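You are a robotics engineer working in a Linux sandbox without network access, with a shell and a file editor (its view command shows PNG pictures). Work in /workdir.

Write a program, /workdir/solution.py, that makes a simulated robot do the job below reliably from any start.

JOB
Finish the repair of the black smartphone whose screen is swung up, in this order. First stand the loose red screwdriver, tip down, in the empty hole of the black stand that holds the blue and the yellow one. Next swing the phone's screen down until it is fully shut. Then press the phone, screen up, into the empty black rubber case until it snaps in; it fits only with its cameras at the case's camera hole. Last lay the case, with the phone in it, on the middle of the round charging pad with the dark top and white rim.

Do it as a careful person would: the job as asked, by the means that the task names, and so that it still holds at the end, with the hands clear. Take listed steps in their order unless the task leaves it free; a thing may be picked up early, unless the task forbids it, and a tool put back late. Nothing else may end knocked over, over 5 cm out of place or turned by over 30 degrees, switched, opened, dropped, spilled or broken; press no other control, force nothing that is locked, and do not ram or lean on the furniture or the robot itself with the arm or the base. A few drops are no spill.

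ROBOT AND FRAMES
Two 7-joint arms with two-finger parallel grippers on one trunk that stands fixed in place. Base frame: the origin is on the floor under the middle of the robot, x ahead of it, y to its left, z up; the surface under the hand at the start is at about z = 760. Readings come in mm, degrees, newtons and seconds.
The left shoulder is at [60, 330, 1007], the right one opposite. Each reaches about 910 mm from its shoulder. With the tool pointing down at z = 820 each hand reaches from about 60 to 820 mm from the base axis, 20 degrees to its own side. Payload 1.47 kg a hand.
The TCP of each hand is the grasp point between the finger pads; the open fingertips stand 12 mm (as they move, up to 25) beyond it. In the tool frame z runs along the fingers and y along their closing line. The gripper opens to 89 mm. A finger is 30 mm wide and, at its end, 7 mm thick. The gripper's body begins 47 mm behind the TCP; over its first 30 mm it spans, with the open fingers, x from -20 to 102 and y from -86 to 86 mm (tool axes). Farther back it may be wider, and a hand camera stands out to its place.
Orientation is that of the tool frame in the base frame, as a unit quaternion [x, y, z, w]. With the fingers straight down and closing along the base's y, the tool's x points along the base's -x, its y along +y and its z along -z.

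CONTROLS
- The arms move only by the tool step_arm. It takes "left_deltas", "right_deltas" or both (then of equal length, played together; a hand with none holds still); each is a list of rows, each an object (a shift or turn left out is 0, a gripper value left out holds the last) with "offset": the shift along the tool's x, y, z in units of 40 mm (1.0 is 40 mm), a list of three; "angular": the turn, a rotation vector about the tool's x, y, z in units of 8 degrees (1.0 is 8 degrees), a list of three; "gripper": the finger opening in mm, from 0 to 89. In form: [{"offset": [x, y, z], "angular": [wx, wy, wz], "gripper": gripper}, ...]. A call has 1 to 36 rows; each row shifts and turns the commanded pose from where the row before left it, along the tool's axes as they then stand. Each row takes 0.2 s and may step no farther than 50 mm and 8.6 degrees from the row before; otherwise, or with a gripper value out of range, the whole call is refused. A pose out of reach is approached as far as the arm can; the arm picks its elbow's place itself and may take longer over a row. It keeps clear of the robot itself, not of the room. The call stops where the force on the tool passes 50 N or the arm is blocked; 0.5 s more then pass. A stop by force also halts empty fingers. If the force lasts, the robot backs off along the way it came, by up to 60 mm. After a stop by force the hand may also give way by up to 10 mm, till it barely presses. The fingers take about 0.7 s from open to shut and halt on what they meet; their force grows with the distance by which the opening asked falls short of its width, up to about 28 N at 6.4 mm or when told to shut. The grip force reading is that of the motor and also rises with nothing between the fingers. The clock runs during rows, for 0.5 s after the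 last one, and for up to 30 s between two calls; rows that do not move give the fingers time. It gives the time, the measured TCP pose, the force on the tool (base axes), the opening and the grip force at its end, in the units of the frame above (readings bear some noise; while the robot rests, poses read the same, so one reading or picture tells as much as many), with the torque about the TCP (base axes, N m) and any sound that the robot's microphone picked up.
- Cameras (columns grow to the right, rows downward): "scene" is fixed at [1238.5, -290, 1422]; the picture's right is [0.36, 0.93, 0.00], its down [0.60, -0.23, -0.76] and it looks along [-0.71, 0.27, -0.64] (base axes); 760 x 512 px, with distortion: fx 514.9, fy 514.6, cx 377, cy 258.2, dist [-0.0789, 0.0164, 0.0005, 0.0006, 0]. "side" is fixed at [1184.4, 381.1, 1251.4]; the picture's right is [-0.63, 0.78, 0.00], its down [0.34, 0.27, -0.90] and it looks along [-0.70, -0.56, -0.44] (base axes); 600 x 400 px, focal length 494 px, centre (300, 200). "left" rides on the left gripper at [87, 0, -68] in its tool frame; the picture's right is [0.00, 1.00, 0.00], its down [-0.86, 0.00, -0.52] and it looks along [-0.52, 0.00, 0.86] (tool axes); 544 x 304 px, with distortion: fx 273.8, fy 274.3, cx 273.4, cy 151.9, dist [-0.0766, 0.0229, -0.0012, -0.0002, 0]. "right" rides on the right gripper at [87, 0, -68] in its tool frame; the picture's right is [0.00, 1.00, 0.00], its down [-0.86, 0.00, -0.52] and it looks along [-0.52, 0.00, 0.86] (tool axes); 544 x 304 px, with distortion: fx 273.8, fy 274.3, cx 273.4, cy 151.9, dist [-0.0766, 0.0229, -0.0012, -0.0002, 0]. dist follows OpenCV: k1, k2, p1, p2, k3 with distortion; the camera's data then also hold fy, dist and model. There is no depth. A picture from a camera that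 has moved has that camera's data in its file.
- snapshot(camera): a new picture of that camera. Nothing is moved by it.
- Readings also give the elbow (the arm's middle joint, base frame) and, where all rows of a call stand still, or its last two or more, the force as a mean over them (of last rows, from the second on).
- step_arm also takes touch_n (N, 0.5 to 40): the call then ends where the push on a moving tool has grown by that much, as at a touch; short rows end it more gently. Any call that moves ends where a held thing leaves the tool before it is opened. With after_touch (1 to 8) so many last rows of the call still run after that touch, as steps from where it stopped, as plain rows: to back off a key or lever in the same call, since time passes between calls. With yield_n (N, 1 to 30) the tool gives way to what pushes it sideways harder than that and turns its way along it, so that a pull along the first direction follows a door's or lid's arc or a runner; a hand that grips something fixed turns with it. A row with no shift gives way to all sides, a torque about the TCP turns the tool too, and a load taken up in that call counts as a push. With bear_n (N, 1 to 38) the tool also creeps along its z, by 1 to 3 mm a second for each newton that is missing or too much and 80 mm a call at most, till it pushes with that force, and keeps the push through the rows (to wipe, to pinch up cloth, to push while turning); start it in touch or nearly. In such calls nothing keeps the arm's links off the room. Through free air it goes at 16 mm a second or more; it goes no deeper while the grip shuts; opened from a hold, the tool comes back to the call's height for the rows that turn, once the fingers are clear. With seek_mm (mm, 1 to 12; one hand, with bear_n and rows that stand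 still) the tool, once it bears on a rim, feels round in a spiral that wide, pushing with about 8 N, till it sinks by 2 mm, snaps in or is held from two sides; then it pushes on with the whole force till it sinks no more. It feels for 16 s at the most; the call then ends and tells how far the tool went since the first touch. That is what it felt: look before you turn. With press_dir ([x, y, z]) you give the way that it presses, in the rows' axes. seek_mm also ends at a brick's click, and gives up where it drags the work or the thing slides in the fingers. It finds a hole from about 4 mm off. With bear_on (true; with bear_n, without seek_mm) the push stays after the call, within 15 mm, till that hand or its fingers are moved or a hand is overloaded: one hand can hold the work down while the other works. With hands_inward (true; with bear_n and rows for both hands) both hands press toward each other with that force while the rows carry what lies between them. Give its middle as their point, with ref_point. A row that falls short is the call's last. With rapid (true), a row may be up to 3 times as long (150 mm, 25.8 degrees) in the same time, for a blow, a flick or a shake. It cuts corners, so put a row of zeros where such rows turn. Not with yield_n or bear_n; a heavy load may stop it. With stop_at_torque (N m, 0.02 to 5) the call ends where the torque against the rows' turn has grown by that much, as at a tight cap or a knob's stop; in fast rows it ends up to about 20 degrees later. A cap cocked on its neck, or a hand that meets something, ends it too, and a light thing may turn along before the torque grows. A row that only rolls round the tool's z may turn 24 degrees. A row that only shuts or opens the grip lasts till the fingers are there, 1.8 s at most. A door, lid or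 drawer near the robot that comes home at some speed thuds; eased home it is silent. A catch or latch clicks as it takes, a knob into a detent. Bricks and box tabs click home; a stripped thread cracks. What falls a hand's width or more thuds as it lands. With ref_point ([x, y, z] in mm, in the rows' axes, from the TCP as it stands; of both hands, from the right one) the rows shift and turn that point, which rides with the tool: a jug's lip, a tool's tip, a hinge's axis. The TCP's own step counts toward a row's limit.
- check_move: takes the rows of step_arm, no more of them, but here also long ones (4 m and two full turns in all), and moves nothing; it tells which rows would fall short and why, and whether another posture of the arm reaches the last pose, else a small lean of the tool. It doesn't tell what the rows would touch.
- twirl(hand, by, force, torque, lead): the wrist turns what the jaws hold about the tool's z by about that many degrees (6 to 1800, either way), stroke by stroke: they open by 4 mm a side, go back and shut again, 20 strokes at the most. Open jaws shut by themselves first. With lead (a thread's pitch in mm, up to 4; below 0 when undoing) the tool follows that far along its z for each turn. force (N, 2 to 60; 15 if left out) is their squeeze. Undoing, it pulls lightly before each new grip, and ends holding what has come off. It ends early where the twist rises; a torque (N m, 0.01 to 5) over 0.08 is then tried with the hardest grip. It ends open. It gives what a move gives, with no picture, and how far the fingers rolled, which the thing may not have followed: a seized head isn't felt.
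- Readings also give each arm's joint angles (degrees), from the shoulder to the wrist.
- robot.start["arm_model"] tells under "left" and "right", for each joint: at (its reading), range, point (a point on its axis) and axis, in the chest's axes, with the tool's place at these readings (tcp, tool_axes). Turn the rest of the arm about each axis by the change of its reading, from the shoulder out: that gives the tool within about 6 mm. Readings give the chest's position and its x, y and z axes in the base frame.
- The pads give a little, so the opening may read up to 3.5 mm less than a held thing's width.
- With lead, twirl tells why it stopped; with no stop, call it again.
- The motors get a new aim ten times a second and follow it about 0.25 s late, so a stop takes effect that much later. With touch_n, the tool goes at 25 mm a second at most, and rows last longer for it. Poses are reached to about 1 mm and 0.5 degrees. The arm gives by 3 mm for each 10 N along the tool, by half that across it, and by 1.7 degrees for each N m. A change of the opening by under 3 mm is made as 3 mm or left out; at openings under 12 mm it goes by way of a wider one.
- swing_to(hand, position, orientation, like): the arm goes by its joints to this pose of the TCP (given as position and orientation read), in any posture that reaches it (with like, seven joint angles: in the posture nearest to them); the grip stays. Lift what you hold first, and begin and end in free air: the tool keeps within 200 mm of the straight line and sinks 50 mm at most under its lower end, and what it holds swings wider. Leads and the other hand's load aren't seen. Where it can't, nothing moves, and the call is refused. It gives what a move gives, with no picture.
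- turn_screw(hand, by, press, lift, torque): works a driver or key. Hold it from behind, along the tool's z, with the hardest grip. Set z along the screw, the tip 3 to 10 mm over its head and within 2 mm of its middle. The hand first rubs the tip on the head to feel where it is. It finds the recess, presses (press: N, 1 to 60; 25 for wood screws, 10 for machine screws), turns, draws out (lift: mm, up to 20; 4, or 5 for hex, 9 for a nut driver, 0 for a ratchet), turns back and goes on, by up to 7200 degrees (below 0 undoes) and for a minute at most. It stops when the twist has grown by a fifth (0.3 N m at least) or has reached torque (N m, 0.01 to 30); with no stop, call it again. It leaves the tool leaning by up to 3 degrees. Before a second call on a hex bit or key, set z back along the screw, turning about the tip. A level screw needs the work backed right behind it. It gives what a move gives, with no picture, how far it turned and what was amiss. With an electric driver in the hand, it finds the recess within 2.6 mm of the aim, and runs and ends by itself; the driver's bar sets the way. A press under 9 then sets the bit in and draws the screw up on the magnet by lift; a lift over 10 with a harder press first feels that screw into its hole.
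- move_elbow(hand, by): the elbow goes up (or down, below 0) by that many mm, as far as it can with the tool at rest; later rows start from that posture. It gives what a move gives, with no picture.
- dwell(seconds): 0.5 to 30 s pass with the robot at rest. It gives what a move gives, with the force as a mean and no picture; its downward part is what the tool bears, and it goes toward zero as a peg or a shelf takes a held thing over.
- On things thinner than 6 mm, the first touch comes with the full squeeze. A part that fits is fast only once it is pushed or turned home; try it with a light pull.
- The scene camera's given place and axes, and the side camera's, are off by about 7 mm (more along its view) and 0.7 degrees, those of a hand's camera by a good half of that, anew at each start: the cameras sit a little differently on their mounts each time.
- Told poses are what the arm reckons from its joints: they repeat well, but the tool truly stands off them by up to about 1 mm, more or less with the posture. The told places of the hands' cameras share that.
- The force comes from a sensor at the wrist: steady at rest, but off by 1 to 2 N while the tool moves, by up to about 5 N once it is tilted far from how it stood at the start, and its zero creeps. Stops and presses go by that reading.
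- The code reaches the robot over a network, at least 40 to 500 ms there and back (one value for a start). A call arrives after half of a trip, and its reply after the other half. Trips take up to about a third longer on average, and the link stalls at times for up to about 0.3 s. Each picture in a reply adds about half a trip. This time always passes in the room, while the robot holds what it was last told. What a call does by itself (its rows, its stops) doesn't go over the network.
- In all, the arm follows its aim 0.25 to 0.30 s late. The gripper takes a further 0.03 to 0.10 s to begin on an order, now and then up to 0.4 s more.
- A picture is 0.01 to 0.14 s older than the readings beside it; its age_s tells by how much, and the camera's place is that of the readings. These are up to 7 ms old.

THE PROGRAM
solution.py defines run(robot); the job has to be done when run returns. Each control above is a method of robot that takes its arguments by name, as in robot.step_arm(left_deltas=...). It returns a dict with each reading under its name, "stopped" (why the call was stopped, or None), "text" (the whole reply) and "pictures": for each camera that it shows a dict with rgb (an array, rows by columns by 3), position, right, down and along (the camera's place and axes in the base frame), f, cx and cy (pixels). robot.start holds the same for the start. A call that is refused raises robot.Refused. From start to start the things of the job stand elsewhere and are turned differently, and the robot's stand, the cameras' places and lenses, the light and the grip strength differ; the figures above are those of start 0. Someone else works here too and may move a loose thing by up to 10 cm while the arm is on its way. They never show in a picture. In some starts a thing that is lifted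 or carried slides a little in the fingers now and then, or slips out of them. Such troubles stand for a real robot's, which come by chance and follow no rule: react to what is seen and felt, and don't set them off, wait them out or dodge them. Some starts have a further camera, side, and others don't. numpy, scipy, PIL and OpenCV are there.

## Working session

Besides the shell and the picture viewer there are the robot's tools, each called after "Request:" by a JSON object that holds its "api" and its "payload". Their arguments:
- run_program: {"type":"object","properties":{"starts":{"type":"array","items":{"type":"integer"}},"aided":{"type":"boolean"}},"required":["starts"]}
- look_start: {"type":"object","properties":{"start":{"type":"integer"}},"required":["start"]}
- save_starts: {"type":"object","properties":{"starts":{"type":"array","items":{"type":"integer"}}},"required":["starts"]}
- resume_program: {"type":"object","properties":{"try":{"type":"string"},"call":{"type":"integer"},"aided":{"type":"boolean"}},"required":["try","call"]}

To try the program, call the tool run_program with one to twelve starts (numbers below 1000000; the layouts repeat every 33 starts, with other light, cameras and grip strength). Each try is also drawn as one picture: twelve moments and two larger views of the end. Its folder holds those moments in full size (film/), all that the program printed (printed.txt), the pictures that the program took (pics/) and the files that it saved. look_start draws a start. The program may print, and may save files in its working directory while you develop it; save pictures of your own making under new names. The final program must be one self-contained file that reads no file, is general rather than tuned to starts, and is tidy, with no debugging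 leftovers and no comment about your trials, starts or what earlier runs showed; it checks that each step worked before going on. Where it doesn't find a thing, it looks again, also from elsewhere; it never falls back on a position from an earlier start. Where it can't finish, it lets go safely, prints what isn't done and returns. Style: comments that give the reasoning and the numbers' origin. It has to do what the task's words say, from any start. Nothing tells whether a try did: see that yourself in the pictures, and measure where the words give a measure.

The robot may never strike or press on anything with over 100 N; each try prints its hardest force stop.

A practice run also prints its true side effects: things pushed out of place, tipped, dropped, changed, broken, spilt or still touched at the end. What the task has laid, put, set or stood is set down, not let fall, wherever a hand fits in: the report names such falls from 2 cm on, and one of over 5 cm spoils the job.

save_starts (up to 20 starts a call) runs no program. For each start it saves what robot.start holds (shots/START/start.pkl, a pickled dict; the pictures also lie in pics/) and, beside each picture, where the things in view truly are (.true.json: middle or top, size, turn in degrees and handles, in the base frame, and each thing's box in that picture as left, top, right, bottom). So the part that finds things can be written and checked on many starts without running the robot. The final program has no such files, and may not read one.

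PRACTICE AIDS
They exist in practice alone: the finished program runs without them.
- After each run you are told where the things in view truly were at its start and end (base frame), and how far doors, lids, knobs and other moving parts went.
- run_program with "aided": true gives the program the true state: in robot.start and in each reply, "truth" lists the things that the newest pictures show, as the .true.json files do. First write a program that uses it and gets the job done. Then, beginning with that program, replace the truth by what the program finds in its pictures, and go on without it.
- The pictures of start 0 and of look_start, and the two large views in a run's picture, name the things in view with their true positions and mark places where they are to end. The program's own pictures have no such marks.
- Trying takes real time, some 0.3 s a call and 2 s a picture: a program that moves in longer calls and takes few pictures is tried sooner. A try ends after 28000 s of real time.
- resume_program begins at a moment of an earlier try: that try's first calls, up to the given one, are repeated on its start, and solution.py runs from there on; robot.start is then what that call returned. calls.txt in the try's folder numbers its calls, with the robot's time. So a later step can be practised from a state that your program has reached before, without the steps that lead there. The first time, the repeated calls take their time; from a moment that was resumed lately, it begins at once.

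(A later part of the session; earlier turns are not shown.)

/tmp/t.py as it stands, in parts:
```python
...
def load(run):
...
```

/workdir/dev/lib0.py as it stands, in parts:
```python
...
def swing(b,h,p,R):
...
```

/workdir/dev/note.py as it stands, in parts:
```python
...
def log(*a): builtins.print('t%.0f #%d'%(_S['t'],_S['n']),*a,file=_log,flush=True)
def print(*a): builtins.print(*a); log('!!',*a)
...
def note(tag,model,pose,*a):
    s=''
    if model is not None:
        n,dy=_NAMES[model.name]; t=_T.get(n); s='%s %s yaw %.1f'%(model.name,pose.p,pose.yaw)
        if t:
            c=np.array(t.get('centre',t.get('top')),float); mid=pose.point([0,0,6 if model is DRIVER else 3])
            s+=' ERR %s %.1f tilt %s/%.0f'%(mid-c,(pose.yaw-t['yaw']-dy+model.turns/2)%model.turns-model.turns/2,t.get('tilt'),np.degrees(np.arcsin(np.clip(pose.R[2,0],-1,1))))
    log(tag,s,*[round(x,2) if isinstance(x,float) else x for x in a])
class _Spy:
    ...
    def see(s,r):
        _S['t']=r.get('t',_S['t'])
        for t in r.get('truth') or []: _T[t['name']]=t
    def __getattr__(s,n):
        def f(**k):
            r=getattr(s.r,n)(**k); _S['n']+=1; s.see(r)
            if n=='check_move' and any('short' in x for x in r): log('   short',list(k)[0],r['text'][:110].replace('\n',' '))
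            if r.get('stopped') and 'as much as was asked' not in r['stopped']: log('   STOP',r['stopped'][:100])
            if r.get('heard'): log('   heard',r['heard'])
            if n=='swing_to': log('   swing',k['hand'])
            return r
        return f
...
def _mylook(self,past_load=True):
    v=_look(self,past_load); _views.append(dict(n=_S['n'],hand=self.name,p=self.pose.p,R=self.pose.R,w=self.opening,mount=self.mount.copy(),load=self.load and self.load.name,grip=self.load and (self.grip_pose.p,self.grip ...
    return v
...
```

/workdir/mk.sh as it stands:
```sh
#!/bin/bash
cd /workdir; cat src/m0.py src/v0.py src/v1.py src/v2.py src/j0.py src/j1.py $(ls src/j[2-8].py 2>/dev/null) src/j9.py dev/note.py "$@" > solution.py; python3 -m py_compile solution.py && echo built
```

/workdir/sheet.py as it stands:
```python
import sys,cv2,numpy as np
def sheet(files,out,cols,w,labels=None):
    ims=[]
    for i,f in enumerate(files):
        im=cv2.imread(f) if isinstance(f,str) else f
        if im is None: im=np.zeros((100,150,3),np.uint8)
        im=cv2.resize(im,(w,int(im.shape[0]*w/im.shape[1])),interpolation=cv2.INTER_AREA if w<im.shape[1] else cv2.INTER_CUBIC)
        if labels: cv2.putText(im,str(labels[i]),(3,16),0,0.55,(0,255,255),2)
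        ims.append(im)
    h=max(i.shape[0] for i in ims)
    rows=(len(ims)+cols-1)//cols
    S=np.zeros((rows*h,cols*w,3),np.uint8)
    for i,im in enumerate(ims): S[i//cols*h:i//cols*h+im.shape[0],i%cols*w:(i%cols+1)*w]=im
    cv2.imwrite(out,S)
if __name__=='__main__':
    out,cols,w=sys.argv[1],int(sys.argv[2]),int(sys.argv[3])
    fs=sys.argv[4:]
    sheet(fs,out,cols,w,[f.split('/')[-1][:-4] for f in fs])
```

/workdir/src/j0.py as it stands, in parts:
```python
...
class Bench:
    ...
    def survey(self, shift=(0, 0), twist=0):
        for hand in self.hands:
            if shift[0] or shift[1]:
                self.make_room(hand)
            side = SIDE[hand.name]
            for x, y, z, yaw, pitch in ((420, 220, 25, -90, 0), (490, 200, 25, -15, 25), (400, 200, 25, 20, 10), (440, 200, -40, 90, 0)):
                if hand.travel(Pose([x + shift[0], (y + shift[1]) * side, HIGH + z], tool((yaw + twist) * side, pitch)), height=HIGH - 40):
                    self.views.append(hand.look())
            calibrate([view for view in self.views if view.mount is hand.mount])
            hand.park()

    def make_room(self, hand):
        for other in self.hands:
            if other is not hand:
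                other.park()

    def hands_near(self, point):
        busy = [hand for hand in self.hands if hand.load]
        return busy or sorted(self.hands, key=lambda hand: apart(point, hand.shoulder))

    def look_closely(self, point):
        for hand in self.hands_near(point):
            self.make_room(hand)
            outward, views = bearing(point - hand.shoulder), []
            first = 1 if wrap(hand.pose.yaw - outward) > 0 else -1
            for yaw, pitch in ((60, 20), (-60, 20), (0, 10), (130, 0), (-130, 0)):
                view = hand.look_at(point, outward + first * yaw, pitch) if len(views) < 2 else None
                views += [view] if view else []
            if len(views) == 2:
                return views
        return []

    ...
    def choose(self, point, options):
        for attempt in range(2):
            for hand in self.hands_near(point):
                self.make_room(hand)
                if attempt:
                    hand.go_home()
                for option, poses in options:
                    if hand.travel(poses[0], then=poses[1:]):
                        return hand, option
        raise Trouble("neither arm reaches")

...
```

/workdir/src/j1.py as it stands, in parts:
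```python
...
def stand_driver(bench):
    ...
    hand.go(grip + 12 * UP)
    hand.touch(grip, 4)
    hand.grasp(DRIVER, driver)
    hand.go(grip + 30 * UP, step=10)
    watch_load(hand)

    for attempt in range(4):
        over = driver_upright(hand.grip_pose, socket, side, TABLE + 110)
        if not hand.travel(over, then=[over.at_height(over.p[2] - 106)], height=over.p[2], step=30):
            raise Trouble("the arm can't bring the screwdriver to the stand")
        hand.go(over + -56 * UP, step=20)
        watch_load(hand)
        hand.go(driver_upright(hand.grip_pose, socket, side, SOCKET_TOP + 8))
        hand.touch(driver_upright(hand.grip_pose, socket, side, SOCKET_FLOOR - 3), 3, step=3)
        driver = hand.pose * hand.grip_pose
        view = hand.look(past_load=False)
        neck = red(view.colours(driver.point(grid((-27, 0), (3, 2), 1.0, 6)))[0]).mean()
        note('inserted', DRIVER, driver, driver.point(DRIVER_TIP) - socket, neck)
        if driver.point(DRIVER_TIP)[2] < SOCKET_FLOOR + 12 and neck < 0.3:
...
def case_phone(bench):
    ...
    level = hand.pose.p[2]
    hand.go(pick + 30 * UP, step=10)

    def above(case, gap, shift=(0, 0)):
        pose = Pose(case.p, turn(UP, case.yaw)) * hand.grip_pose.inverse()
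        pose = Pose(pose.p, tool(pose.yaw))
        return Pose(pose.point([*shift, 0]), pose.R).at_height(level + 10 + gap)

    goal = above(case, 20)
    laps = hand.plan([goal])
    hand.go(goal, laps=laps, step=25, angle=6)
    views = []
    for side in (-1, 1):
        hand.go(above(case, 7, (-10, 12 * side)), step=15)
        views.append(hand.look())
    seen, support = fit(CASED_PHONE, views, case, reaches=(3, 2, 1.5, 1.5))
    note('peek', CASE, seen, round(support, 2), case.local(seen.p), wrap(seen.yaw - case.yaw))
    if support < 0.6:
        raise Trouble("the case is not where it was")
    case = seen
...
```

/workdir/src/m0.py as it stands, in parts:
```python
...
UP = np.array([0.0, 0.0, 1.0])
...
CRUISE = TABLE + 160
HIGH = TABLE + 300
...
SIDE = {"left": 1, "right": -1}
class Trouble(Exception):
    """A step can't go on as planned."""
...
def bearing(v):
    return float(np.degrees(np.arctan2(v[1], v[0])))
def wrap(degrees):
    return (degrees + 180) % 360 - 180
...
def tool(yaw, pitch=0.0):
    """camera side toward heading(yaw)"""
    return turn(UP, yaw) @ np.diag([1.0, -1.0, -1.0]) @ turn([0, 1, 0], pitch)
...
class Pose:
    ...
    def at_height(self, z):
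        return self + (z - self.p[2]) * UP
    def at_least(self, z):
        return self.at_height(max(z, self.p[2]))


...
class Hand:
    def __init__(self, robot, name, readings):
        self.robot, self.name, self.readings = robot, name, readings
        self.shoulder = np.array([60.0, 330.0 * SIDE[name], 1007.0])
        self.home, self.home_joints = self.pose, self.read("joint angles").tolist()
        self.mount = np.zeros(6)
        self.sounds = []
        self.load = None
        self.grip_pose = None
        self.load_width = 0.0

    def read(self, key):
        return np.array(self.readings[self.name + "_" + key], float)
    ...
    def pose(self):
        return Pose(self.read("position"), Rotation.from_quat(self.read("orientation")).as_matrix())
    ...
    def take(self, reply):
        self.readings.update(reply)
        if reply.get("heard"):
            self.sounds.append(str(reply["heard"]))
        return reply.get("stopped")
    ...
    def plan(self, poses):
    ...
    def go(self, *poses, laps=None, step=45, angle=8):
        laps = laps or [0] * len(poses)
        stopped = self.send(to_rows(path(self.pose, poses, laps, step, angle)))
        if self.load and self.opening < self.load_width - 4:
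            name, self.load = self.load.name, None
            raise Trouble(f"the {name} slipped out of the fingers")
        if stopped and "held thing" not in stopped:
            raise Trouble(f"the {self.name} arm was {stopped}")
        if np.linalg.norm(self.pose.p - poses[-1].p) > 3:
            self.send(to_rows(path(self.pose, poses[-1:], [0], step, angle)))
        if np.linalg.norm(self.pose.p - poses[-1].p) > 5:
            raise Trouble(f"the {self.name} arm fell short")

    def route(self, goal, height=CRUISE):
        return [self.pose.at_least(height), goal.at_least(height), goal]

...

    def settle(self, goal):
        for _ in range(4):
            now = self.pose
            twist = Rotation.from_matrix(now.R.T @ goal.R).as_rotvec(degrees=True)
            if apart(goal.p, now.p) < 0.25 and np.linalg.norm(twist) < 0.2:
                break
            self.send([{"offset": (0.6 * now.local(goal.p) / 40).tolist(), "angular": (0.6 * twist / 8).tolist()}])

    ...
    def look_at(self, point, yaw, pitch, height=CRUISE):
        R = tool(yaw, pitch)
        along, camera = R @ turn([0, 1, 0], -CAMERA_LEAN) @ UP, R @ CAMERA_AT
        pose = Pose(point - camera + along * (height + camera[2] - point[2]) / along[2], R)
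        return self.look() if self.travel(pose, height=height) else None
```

```bash
cd /workdir; cat runs/021_start0/log.txt; sed -n 60,101p runs/021_start0/calls.txt | cut -c1-170
```

```text
t36 #28 guess driver stand [ 492.5 -197.5  760. ] yaw 136.0 ERR [ -2.5   0.5 -18. ] 1.0 tilt 0/0 0.72 0.52
t36 #28 guess driver stand [780.  -62.5 760. ] yaw 140.0 ERR [285.  135.5 -18. ] 5.0 tilt 0/0 0.3 0.0
t36 #28 guess driver stand [ 530.  -232.5  760. ] yaw 136.0 ERR [ 35.  -34.5 -18. ] 1.0 tilt 0/0 0.25 0.08
t46 #34 recognise driver stand [ 494.  -199.   757.1] yaw 134.3 ERR [ -1.   -1.  -20.9] -0.7 tilt 0/0 2 0.64 0.58
t46 #34 sockets driver stand [ 494.  -199.   757.1] yaw 134.3 ERR [ -1.   -1.  -20.9] -0.7 tilt 0/0 [[0.01, 0.0, 0.26], [0.17, 0.38, 0.0], [0.0, 0.0, 0.0]]
t46 #34 guess red screwdriver [642.5 205.  760. ] yaw 136.0 ERR [-0.5  0.   0. ] 1.0 tilt 90/0 0.8 0.8
t46 #34 guess red screwdriver [575. -70. 760.] yaw -172.0 ERR [ -68. -275.    0.] 53.0 tilt 90/0 0.35 0.16
t46 #34 guess red screwdriver [635.    7.5 760. ] yaw -136.0 ERR [  -8.  -197.5    0. ] 89.0 tilt 90/0 0.29 0.03
t62 #42 recognise red screwdriver [644.  204.5 761.1] yaw 135.1 ERR [ 1.  -0.5  1.1] 0.1 tilt 90/0 2 0.82 0.98
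t68 #46 close_in red screwdriver [644.7 203.7 760.9] yaw 135.0 ERR [ 1.7 -1.3  0.9] -0.0 tilt 90/0 0.93
t74 #51 watch red screwdriver [645.3 204.3 789.4] yaw 135.0 ERR [ 2.7 -2.2  0.4] -1.0 tilt 90/6 1.0 [0.3 0.2 0.6]
t80 #53    STOP stopped in row 26 (left hand): the held thing left the tool; the commanded pose is now the measured 
t80 #53    heard thud, thud
t80 #53 !! Trying to stand the red screwdriver in its hole: the red screwdriver slipped out of the fingers.
t95 #63 recognise driver stand [ 494.  -198.9  757.4] yaw 134.5 ERR [ -1.   -0.9 -20.6] -0.5 tilt 0/0 2 0.64 0.6
t95 #63 sockets driver stand [ 494.  -198.9  757.4] yaw 134.5 ERR [ -1.   -0.9 -20.6] -0.5 tilt 0/0 [[0.01, 0.0, 0.28], [0.19, 0.39, 0.0], [0.0, 0.0, 0.0]]
t112 #71 recognise red screwdriver [686.9 317.1 760. ] yaw 120.9 ERR [135.9 514.1   0. ] -17.1 tilt 90/0 2 0.12 0.23
t112 #71 guess red screwdriver [642.5 205.  760. ] yaw 136.0 ERR [ 91.5 402.    0. ] -2.0 tilt 90/0 0.8 0.8
t112 #71 guess red screwdriver [575. -70. 760.] yaw -172.0 ERR [ 24. 127.   0.] 50.0 tilt 90/0 0.35 0.16
t112 #71 guess red screwdriver [635.    7.5 760. ] yaw -136.0 ERR [ 84.  204.5   0. ] 86.0 tilt 90/0 0.29 0.03
t118 #75    short left_deltas left hand would fall short: row 2, 6 (row 2: joint 6 at its end (1 is at the shoulder); short by 3.0 mm and 32
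t118 #76    short left_deltas left hand would fall short: row 2, 3, 4 (row 2: joint 6 at its end (1 is at the shoulder); short by 10.0 mm an
t118 #77    short left_deltas left hand would fall short: row 2, 3, 4, 5, 6, 7, 8 (row 2: joint 6 at its end (1 is at the shoulder); short b
t118 #78    short left_deltas left hand would fall short: row 2, 3, 4 (row 2: joint 6 at its end (1 is at the shoulder); short by 22.0 mm an
t118 #79    short left_deltas left hand would fall short: row 2, 3, 4, 5 (row 2: joint 6 at its end (1 is at the shoulder); short by 11.0 mm
t118 #80    short left_deltas left hand would fall short: row 1, 2 (row 1: the arm is stretched; short by 142.0 mm and 0.0 degrees; another 
t118 #81    short left_deltas left hand would fall short: row 1, 2, 3 (row 1: the arm is stretched; short by 142.0 mm and 0.0 degrees; anoth
t122 #83 !! Trying to stand the red screwdriver in its hole: the left arm fell short.
t124 #86    short left_deltas left hand would fall short: row 1, 2 (row 1: joint 6 at its end (1 is at the shoulder); short by 113.0 mm and 
t124 #87    short left_deltas left hand would fall short: row 1, 2 (row 1: joint 6 at its end (1 is at the shoulder); short by 113.0 mm and 
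t127 #89 !! Trying to stand the red screwdriver in its hole: the left arm fell short.
t129 #92    short left_deltas left hand would fall short: row 1, 2 (row 1: joint 6 at its end (1 is at the shoulder); short by 104.0 mm and 
t129 #93    short left_deltas left hand would fall short: row 1, 2 (row 1: joint 6 at its end (1 is at the shoulder); short by 104.0 mm and 
t132 #95 !! Trying to stand the red screwdriver in its hole: the left arm fell short.
t134 #97 !! Not done: stand the red screwdriver in its hole; shut the phone's screen; press the phone into its case; lay the case on the charging pad.
t134 #98    short left_deltas left hand would fall short: row 1, 2 (row 1: joint 6 at its end (1 is at the shoulder); short by 77.0 mm and 0
t134 #99    short left_deltas left hand would fall short: row 1, 2 (row 1: joint 6 at its end (1 is at the shoulder); short by 77.0 mm and 0
t138 #101 end, real 148 s
60 90.4 s snapshot
61 90.7 s check_move
62 95.0 s step_arm
63 95.2 s snapshot
64 96.1 s check_move
65 99.9 s step_arm
66 100.1 s check_move
67 103.6 s step_arm
68 103.8 s snapshot
69 104.1 s check_move
70 111.6 s step_arm
71 111.8 s snapshot
72 116.7 s check_move
73 118.3 s step_arm
74 118.5 s snapshot
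75 118.8 s check_move
76 119.0 s check_move
77 119.2 s check_move
78 119.5 s check_move
79 119.8 s check_move
80 119.9 s check_move
81 120.1 s check_move
82 121.0 s step_arm
83 122.1 s step_arm
84 123.0 s step_arm
85 123.9 s step_arm
86 124.1 s check_move
87 124.3 s check_move
88 125.4 s step_arm
89 126.9 s step_arm
90 127.8 s step_arm
91 128.8 s step_arm
92 128.9 s check_move
93 129.1 s check_move
94 130.6 s step_arm
95 132.2 s step_arm
96 133.2 s step_arm
97 134.1 s step_arm
98 134.3 s check_move
99 134.5 s check_move
100 136.0 s step_arm
101 137.5 s step_arm
```

View /workdir/runs/021_start0/film.png

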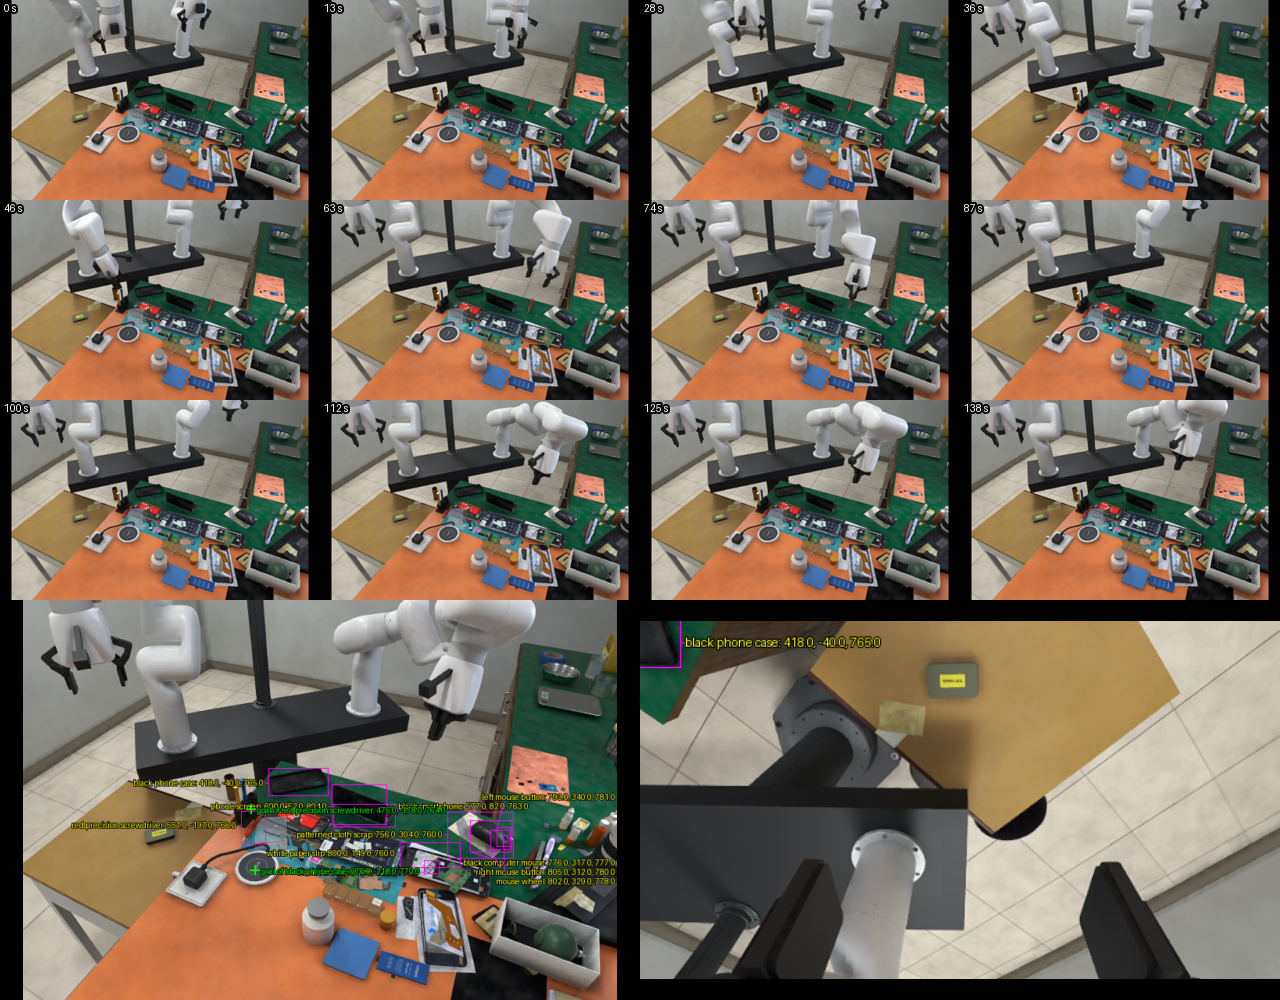

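```bash
cd /workdir; python3 -c "
import pickle,numpy as np
np.set_printoptions(precision=0,suppress=True)
for v in pickle.load(open('runs/021_start0/views.pkl','rb')): print(v['n'],v['hand'],v['p'],v['R'][:,2]*100,v['q'])
d=pickle.load(open('shots/0/start.pkl','rb'))
for j in d['arm_model']['left']['joints'] if 'joints' in d['arm_model']['left'] else d['arm_model']['left'].items(): print(j)
"; cat dev/kin0.py; cd runs/021_start0/pics; python3 /workdir/sheet.py /workdir/v/a.png 2 700 046_left.png 051_left.png 060_right.png 063_right.png
```

```text
3 left [ 420.  220. 1085.] [   0.    0. -100.] [ 60. -25. -34. 117. -14.  84. -60.]
6 left [ 490.  200. 1085.] [ 40. -11. -91.] [ 42. -26. -21. 130. -15.  51.  14.]
9 left [ 400.  201. 1085.] [ 17.   6. -98.] [ 36. -29.  -8. 126. -12.  76.  51.]
12 left [ 440.  200. 1019.] [  -0.    1. -100.] [ 23. -14.  -3. 123.  -1.  71. 110.]
17 right [ 420. -220. 1086.] [   0.    0. -100.] [ 46. -22. -23. 117.  -9.  83. -65.]
20 right [ 490. -200. 1085.] [ 40.  10. -91.] [ 31. -25. -12. 130.  -9.  50.   9.]
23 right [ 399. -200. 1086.] [ 16.  -6. -98.] [ 26. -29.  -0. 126.  -7.  75.  47.]
26 right [ 441. -200. 1019.] [  -0.   -0. -100.] [ 13. -14.   5. 123.   1.  71. 107.]
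31 right [ 487. -191.  921.] [ 25. -23. -94.] [ 19.  -5.   6. 134. -25.  46.  84.]
34 right [ 491. -205.  920.] [  8.  33. -94.] [ 26.  -5. -16. 134.  24.  46. -84.]
39 left [637. 198. 920.] [ 23.  25. -94.] [ 41.  22. -26. 102. -12.  50.  72.]
42 left [640. 213. 920.] [ 11. -32. -94.] [  3.  20.   4. 102.  22.  51. -79.]
46 left [625. 224. 850.] [ 35. -35. -87.] [  2.  18.   8. 122.  45.  21. -76.]
51 left [626. 223. 820.] [ 35. -35. -87.] [  1.  22.   9. 121.  51.  18. -83.]
60 right [ 488. -193.  920.] [ 25. -24. -94.] [ -5.  -6.  29. 134. -22.  46.  82.]
63 right [ 493. -208.  920.] [  8.  33. -94.] [  5.  -5.   4. 134.  26.  47. -86.]
68 left [639. 198. 920.] [ 23.  26. -94.] [  12.   69.   53.   27.  112.  -90. -100.]
71 left [641. 211. 920.] [ 11. -33. -94.] [ -2.  67.  35.  24. 166. -83. 119.]
74 left [638. 213. 919.] [ 10. -32. -94.] [ -1.  68.  37.  22. 163. -84. 119.]
('at', [82.78, -28.74, -47.2, 114.29, -20.72, 86.4, -139.31])
('range', [[-175.0, 175.0], [-116.0, 118.0], [-175.0, 175.0], [-3.0, 181.0], [-175.0, 175.0], [-95.0, 178.0], [-175.0, 175.0]])
('point', [[60.0, 330.0, 0.0], [60.0, 330.0, 0.0], [42.3, 469.8, 256.9], [84.4, 443.6, 274.1], [364.9, 238.4, 324.9], [364.9, 238.4, 324.9], [422.5, 188.9, 227.9]])
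('axis', [[0.0, 0.0, -1.0], [0.9921, 0.1256, 0.0], [0.0604, -0.477, -0.8768], [0.5932, 0.7236, -0.3528], [-0.7565, 0.6509, 0.0629], [0.6522, 0.758, 0.0002], [0.0, -0.0003, 1.0]])
('slides', [False, False, False, False, False, False, False])
('tcp', [422.5, 188.9, 78.1])
('tool_axes', [[-1.0, 0.0004, 0.0], [0.0004, 1.0, 0.0003], [0.0, 0.0003, -1.0]])
class Arm:
    def __init__(s,model,chest):
        s.at=np.radians(model['at']); s.lo,s.hi=np.radians(model['range']).T
        s.pt=np.array(model['point'],float)+chest; s.ax=np.array([unit(a) for a in model['axis']])
        s.tcp=np.array(model['tcp'],float)+chest
        u,_,vt=np.linalg.svd(np.array(model['tool_axes'],float).T); s.R0=u@vt
        s.K=np.array([[[0,-a[2],a[1]],[a[2],0,-a[0]],[-a[1],a[0],0]] for a in s.ax]); s.K2=s.K@s.K
    def fk(s,q):
        d=q-s.at
        Rs=np.eye(3)+np.sin(d)[:,None,None]*s.K+(1-np.cos(d))[:,None,None]*s.K2
        R=np.eye(3);t=np.zeros(3);P=np.empty((7,3));A=np.empty((7,3))
        for i in range(7):
            P[i]=R@s.pt[i]+t;A[i]=R@s.ax[i]
            R=R@Rs[i]; t=P[i]-R@s.pt[i]
        return R@s.tcp+t,R@s.R0,P,A
    def ik(s,p,R,q,it=60):
        q=q.copy()
        for k in range(it):
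            p1,R1,P,A=s.fk(q)
            e=np.r_[(p-p1)/300,cv2.Rodrigues(R@R1.T)[0].ravel()]
            J=np.vstack([np.cross(A,p1-P).T/300,A.T])
            Ji=J.T@np.linalg.inv(J@J.T+(1e-4+0.02*e@e)*np.eye(6))
            g=np.maximum(0,s.lo+0.6-q)-np.maximum(0,q-s.hi+0.6)
            g=g+0.4*np.r_[np.cross(A[:3],P[3]-P[:3])[:,2]/300,0,0,0,0]
            dq=Ji@e+(0.5*(g-Ji@(J@g)) if k<it-8 else 0)
            dq*=min(1,0.5/(np.abs(dq).max()+1e-9))
            q=np.clip(q+dq,s.lo,s.hi)
            if np.abs(dq).max()<2e-3 and e@e<1e-5: break
        p1,R1,P,A=s.fk(q)
        ok=np.linalg.norm(p-p1)<1.5 and np.linalg.norm(cv2.Rodrigues(R@R1.T)[0])<0.01
        return (q if ok else None)
    def margin(s,q): return np.degrees(np.minimum(q-s.lo,s.hi-q).min())
    def sols(s,p,R,n=12,seed=0):
        rg=np.random.default_rng(seed);out=[]
        for i in range(n):
            q=s.ik(p,R,s.at if i==0 else rg.uniform(s.lo,s.hi)*0.8)
            if q is not None and not any(np.abs(q-o).max()<0.3 for o in out): out.append(q)
        return out[ WARN:0@0.007] global loadsave.cpp:275 findDecoder imread_('046_left.png'): can't open/read file: check file path/integrity
[ WARN:0@0.016] global loadsave.cpp:275 findDecoder imread_('060_right.png'): can't open/read file: check file path/integrity
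[ WARN:0@0.017] global loadsave.cpp:275 findDecoder imread_('063_right.png'): can't open/read file: check file path/integrity
```

View /workdir/v/a.png

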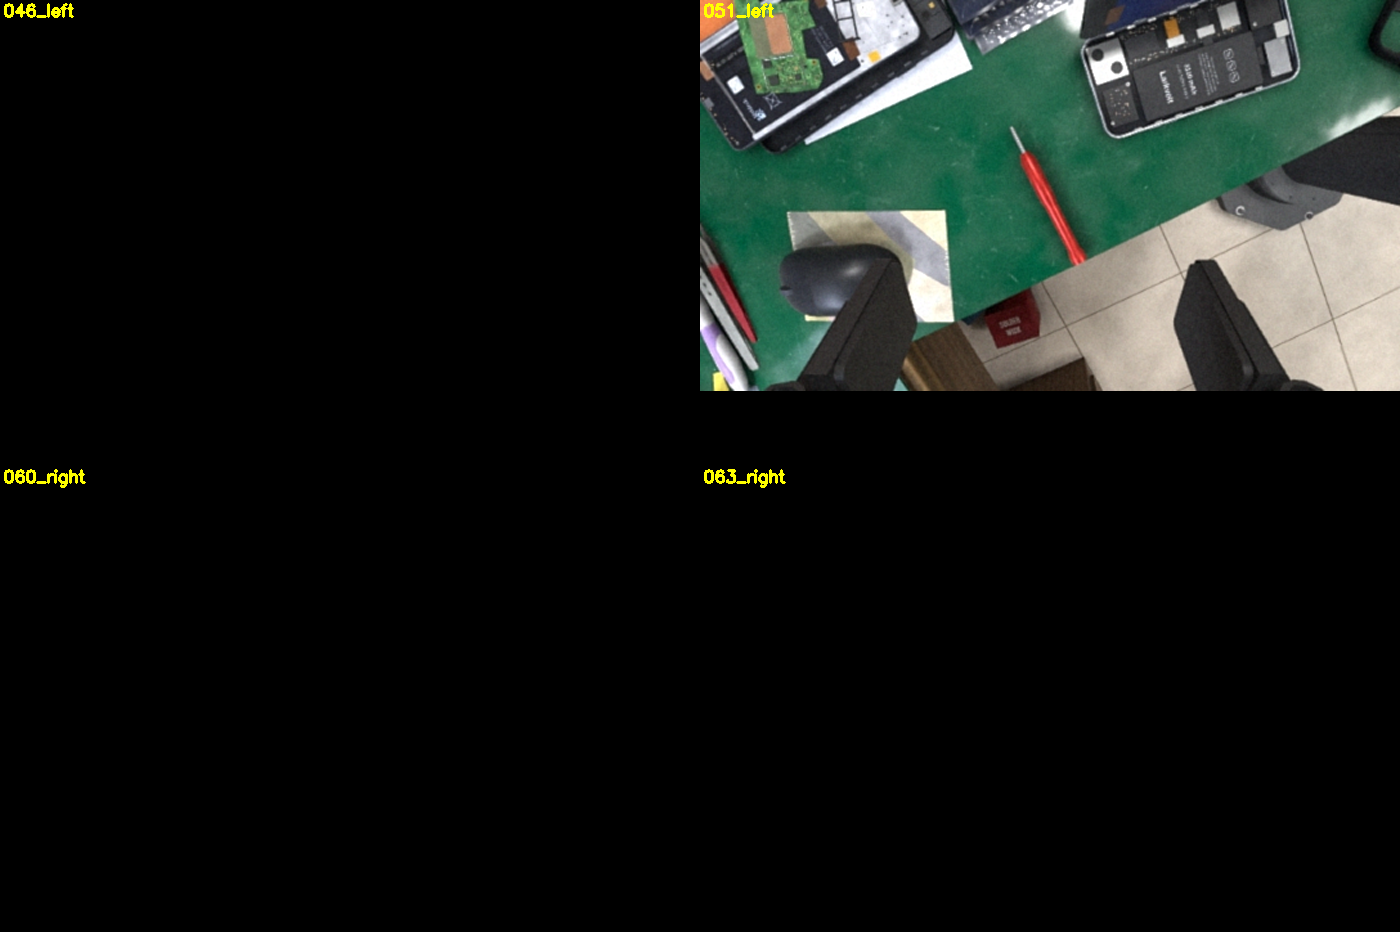

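```bash
cd /workdir; python3 - <<'EOF'
s=open('src/m0.py').read()
a=s.index("    def route(self"); b=s.index("    def settle(")
s=s[:a]+'''    def swing(self, goal):
        now = self.pose
        flipped = abs(self.read("joint angles")[4]) > 75
        self.go(now.at_least(HIGH if flipped else CRUISE + 40))
        like = [-SIDE[self.name] * bearing(goal.p - self.shoulder), 10, 0, 110, 0, 60, 0]
        like[6] = float(np.clip(-SIDE[self.name] * wrap(bearing(goal.p - self.shoulder) - goal.yaw), -170, 170))
        goal = goal.at_least(HIGH if flipped else CRUISE + 40)
        try:
            stopped = self.take(self.robot.swing_to(hand=self.name, position=goal.p.tolist(), like=like,
                                                    orientation=Rotation.from_matrix(goal.R).as_quat().tolist()))
        except self.robot.Refused:
            return False
        return not stopped

    def travel(self, goal, *then):
        if not (self.swing(goal) and self.plan([goal, *then])):
            return False
        self.go(goal)
        return True

    def carry(self, *poses, then=(), step=30, angle=7):
        laps = self.plan([*poses, *then])
        if not laps:
            raise Trouble(f"the {self.name} arm can't carry the {self.load.name} there")
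        self.go(*poses, laps=laps, step=step, angle=angle)

    def park(self):
        spot = Pose([350, 450 * SIDE[self.name], HIGH + 30], tool(0))
        if np.linalg.norm(self.pose.p - spot.p) > 20:
            self.swing(spot)

'''+s[b:]
s=s.replace("        self.home, self.home_joints = self.pose, self.read(\"joint angles\").tolist()\n","")
s=s.replace("self.travel(pose, height=height)","self.travel(pose)")
s=s.replace("""        laps = laps or [0] * len(poses)
""","""        if len(poses) == 1 and np.allclose(poses[0].p, self.pose.p) and np.allclose(poses[0].R, self.pose.R):
            return
        laps = laps or [0] * len(poses)
""")
open('src/m0.py','w').write(s)
s=open('src/j0.py').read()
s=s.replace("tool((yaw + twist) * side, pitch)), height=HIGH - 40):","tool((yaw + twist) * side, pitch))):")
a=s.index("        for attempt in range(2):\n            for hand in self.hands_near(point)"); b=s.index('        raise Trouble("neither')
s=s[:a]+'''        for hand in self.hands_near(point):
            self.make_room(hand)
            for option, poses in options:
                if hand.travel(*poses):
                    return hand, option
'''+s[b:]
open('src/j0.py','w').write(s)
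s=open('src/j1.py').read()
s=s.replace('''        if not hand.travel(over, then=[over.at_height(over.p[2] - 106)], height=over.p[2], step=30):
            raise Trouble("the arm can't bring the screwdriver to the stand")
''','''        hand.carry(hand.pose.at_least(over.p[2]), over, then=[over + -106 * UP])
''')
s=s.replace('''    goal = above(case, 20)
    laps = hand.plan([goal])
    hand.go(goal, laps=laps, step=25, angle=6)
''','''    hand.carry(above(case, 20))
''')
open('src/j1.py','w').write(s)
s=open('dev/note.py').read()
s=s.replace("            if n=='swing_to': log('   swing',k['hand'])\n","""            if n in('swing_to','step_arm'):
                h=k.get('hand') or ('left' if 'left_deltas' in k else 'right'); q=np.array(r[h+'_joint angles'])
                if abs(q[2])>45 or abs(q[4])>70 or q[5]<10 or abs(q[6])>170: log('   posture',n,h,np.array(r[h+'_position']),q.round())
""")
s=s.replace("            r=getattr(s.r,n)(**k); _S['n']+=1; s.see(r)\n","""            _S['n']+=1
            try: r=getattr(s.r,n)(**k)
            except s.r.Refused as e: log('   refused',n,k.get('hand'),np.array(k.get('position',0)),str(e)[:90]); raise
            s.see(r)
""")
s=s.replace("_views.append(dict(","_views.append(dict(pic=_S['pic'],").replace("            s.see(r)\n","            s.see(r)\n            if n=='snapshot': _S['pic']=r['pictures'][k['camera']]\n")
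open('dev/note.py','w').write(s)
EOF
./mk.sh
```

```text
built
```

Request:
{"api": "run_program", "payload": {"starts": [0,2], "aided": true}}

```text
start 0: the program ran to its end; ended at 882 s after 712 calls; force stops 0; side effects: none; picture: runs/022_start0/film.png
truly, at the start (base frame, mm): red precision screwdriver middle [643.0, 205.0, 766.0], turned -135.0 degrees; front driver stand hole top [475.0, -178.0, 764.0], turned -135.0 degrees; phone screen middle [600.0, 52.0, 804.0], turned to 95.0 degrees (shut 0.0, open 115.0); black phone case middle [418.0, -40.0, 765.0], turned -94.0 degrees; charging pad top [676.0, -218.0, 770.0], turned 144.0 degrees; blue precision screwdriver middle [498.0, -198.0, 819.0], turned -135.0 degrees; yellow precision screwdriver middle [518.0, -218.0, 819.0], turned -135.0 degrees; black driver stand middle [495.0, -198.0, 781.0], turned -135.0 degrees; black speaker module middle [560.0, -87.0, 772.0], turned 163.0 degrees; grey loudspeaker middle [579.0, -155.0, 763.0], turned -135.0 degrees; red phone battery middle [557.0, -84.0, 768.0], turned -139.0 degrees; opened phone middle [564.0, -92.0, 767.0], turned -139.0 degrees; flat screen pouch middle [564.0, -91.0, 762.0], turned -134.0 degrees; clear zip bag middle [598.0, -166.0, 765.0], its own corners [[550.0, -114.0, 775.0], [528.0, -184.0, 767.0], [647.0, -219.0, 761.0], [668.0, -148.0, 762.0]], 100% lying open; wireless charging pad cord middle [632.0, -247.0, 782.0]; black sub board middle [614.0, -133.0, 762.0], turned -135.0 degrees
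truly, at the end (base frame, mm): red precision screwdriver middle [477.0, -183.0, 818.0], turned 36.0 degrees; front driver stand hole top [475.0, -178.0, 764.0], turned -135.0 degrees; phone screen middle [422.0, -36.0, 769.0], turned to -0.0 degrees (shut 0.0, open 115.0); black phone case middle [422.0, -36.0, 765.0], turned -94.0 degrees; charging pad top [676.0, -218.0, 770.0], turned 144.0 degrees; yellow precision screwdriver middle [518.0, -218.0, 819.0], turned -135.0 degrees; blue precision screwdriver middle [498.0, -198.0, 819.0], turned -135.0 degrees; black driver stand middle [495.0, -198.0, 781.0], turned -135.0 degrees; square processor chip middle [640.0, 534.0, 763.0], turned -127.0 degrees
truly, parts that move: phone screen turns from 0 (shut) to 115 (open) degrees: 95 at the start, -0 to 95 on the way, -0 at the end; battery connector turns from 0 (shut) to 45 (open) degrees: 0 at the start, 0 to 0 on the way, 0 at the end; screen connector turns from 0 (shut) to 45 (open) degrees: 0 at the start, 0 to 0 on the way, 0 at the end; right mouse button slides from 0 (shut) to 1 (open) mm: -0 at the start, -0 to -0 on the way, -0 at the end; left mouse button slides from 0 (shut) to 1 (open) mm: -0 at the start, -0 to -0 on the way, -0 at the end; mouse wheel turns from 0 (shut) to 360 (open) degrees: -0 at the start, -0 to -0 on the way, -0 at the end; case side button slides from 0 (shut) to 1 (open) mm: -0 at the start, -0 to -0 on the way, -0 at the end; phone power key slides from 0 (shut) to 1 (open) mm: -0 at the start, -0 to -0 on the way, -0 at the end
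Trying to stand the red screwdriver in its hole: the red screwdriver slipped out of the fingers.
Trying to stand the red screwdriver in its hole: the driver stand is nowhere to be seen.
Trying to press the phone into its case: the case is nowhere to be seen.

start 2: the program crashed; ended at 474 s after 403 calls; force stops 0; side effects: none; picture: runs/022_start2/film.png
truly, at the start (base frame, mm): red precision screwdriver middle [643.0, 205.0, 766.0], turned -135.0 degrees; front driver stand hole top [475.0, -178.0, 764.0], turned -135.0 degrees; phone screen middle [600.0, 52.0, 804.0], turned to 95.0 degrees (shut 0.0, open 115.0); black phone case middle [448.0, -19.0, 765.0], turned 54.0 degrees; charging pad top [676.0, -217.0, 770.0], turned 168.0 degrees; blue precision screwdriver middle [498.0, -198.0, 819.0], turned -135.0 degrees; yellow precision screwdriver middle [518.0, -218.0, 819.0], turned -135.0 degrees; black driver stand middle [495.0, -198.0, 781.0], turned -135.0 degrees; black phone battery middle [570.0, 87.0, 763.0], turned -143.0 degrees; black smartphone middle [577.0, 82.0, 763.0], turned -143.0 degrees; screen connector middle [595.0, 72.0, 764.0], turned to 0.0 degrees (shut 0.0, open 45.0); battery connector middle [578.0, 59.0, 764.0], turned to 0.0 degrees (shut 0.0, open 45.0); black speaker module middle [560.0, -87.0, 772.0], turned 163.0 degrees; grey loudspeaker middle [579.0, -155.0, 763.0], turned -135.0 degrees; red phone battery middle [557.0, -84.0, 768.0], turned -139.0 degrees; opened phone middle [564.0, -92.0, 767.0], turned -139.0 degrees
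truly, at the end (base frame, mm): red precision screwdriver middle [477.0, -181.0, 819.0], turned 65.0 degrees; front driver stand hole top [475.0, -178.0, 764.0], turned -135.0 degrees; phone screen middle [444.0, -6.0, 777.0], turned to -0.0 degrees (shut 0.0, open 115.0); black phone case middle [448.0, -19.0, 765.0], turned 54.0 degrees; charging pad top [676.0, -217.0, 770.0], turned 168.0 degrees; white label sheet middle [244.0, -334.0, 611.0], its own corners [[207.0, -329.0, 611.0], [250.0, -371.0, 610.0], [281.0, -339.0, 610.0], [238.0, -297.0, 611.0]], 97% lying open; brown parts envelope middle [263.0, -348.0, 611.0], its own corners [[284.0, -390.0, 610.0], [295.0, -313.0, 610.0], [242.0, -305.0, 611.0], [231.0, -382.0, 610.0]], 100% lying open; blue precision screwdriver middle [498.0, -198.0, 819.0], turned -135.0 degrees; yellow precision screwdriver middle [518.0, -218.0, 819.0], turned -135.0 degrees; olive tin lid middle [330.0, -436.0, 622.0], turned -88.0 degrees; black driver stand middle [495.0, -198.0, 781.0], turned -135.0 degrees; olive parts tin middle [330.0, -436.0, 615.0], turned -88.0 degrees; black smartphone middle [444.0, -6.0, 773.0], turned 54.0 degrees; black phone battery middle [453.0, -9.0, 773.0], turned 54.0 degrees
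truly, parts that move: phone screen turns from 0 (shut) to 115 (open) degrees: 95 at the start, -0 to 95 on the way, -0 at the end; screen connector turns from 0 (shut) to 45 (open) degrees: 0 at the start, 0 to 0 on the way, 0 at the end; battery connector turns from 0 (shut) to 45 (open) degrees: 0 at the start, 0 to 0 on the way, 0 at the end; case side button slides from 0 (shut) to 1 (open) mm: -0 at the start, -0 to -0 on the way, -0 at the end; right mouse button slides from 0 (shut) to 1 (open) mm: -0 at the start, -0 to -0 on the way, -0 at the end; left mouse button slides from 0 (shut) to 1 (open) mm: -0 at the start, -0 to -0 on the way, -0 at the end; mouse wheel turns from 0 (shut) to 360 (open) degrees: -0 at the start, -0 to -0 on the way, -0 at the end; phone power key slides from 0 (shut) to 1 (open) mm: -0 at the start, -0 to -0 on the way, -0 at the end
Trying to stand the red screwdriver in its hole: the fingers shut to 0 mm, not on the red screwdriver.
Trying to press the phone into its case: the shut phone has shifted in the fingers.
Trying to press the phone into its case: the left arm fell short.
Trying to press the phone into its case: the left arm fell short.
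Trying to press the phone into its case: the left arm fell short.
Not done: press the phone into its case; lay the case on the charging pad.
Traceback (most recent call last):
  File "solution.py", line 839, in run
    try: _run(_Spy(robot))
         ~~~~^^^^^^^^^^^^^
  File "solution.py", line 794, in run
    hand.park()
    ~~~~~~~~~^^
  File "solution.py", line 178, in park
    self.swing(spot)
    ~~~~~~~~~~^^^^^^
  File "solution.py", line 152, in swing
    self.go(now.at_least(HIGH if flipped else CRUISE + 40))
    ~~~~~~~^^^^^^^^^^^^^^^^^^^^^^^^^^^^^^^^^^^^^^^^^^^^^^^^
  File "solution.py", line 147, in go
    raise Trouble(f"the {self.name} arm fell short")
<run_path>.Trouble: the left arm fell short
```

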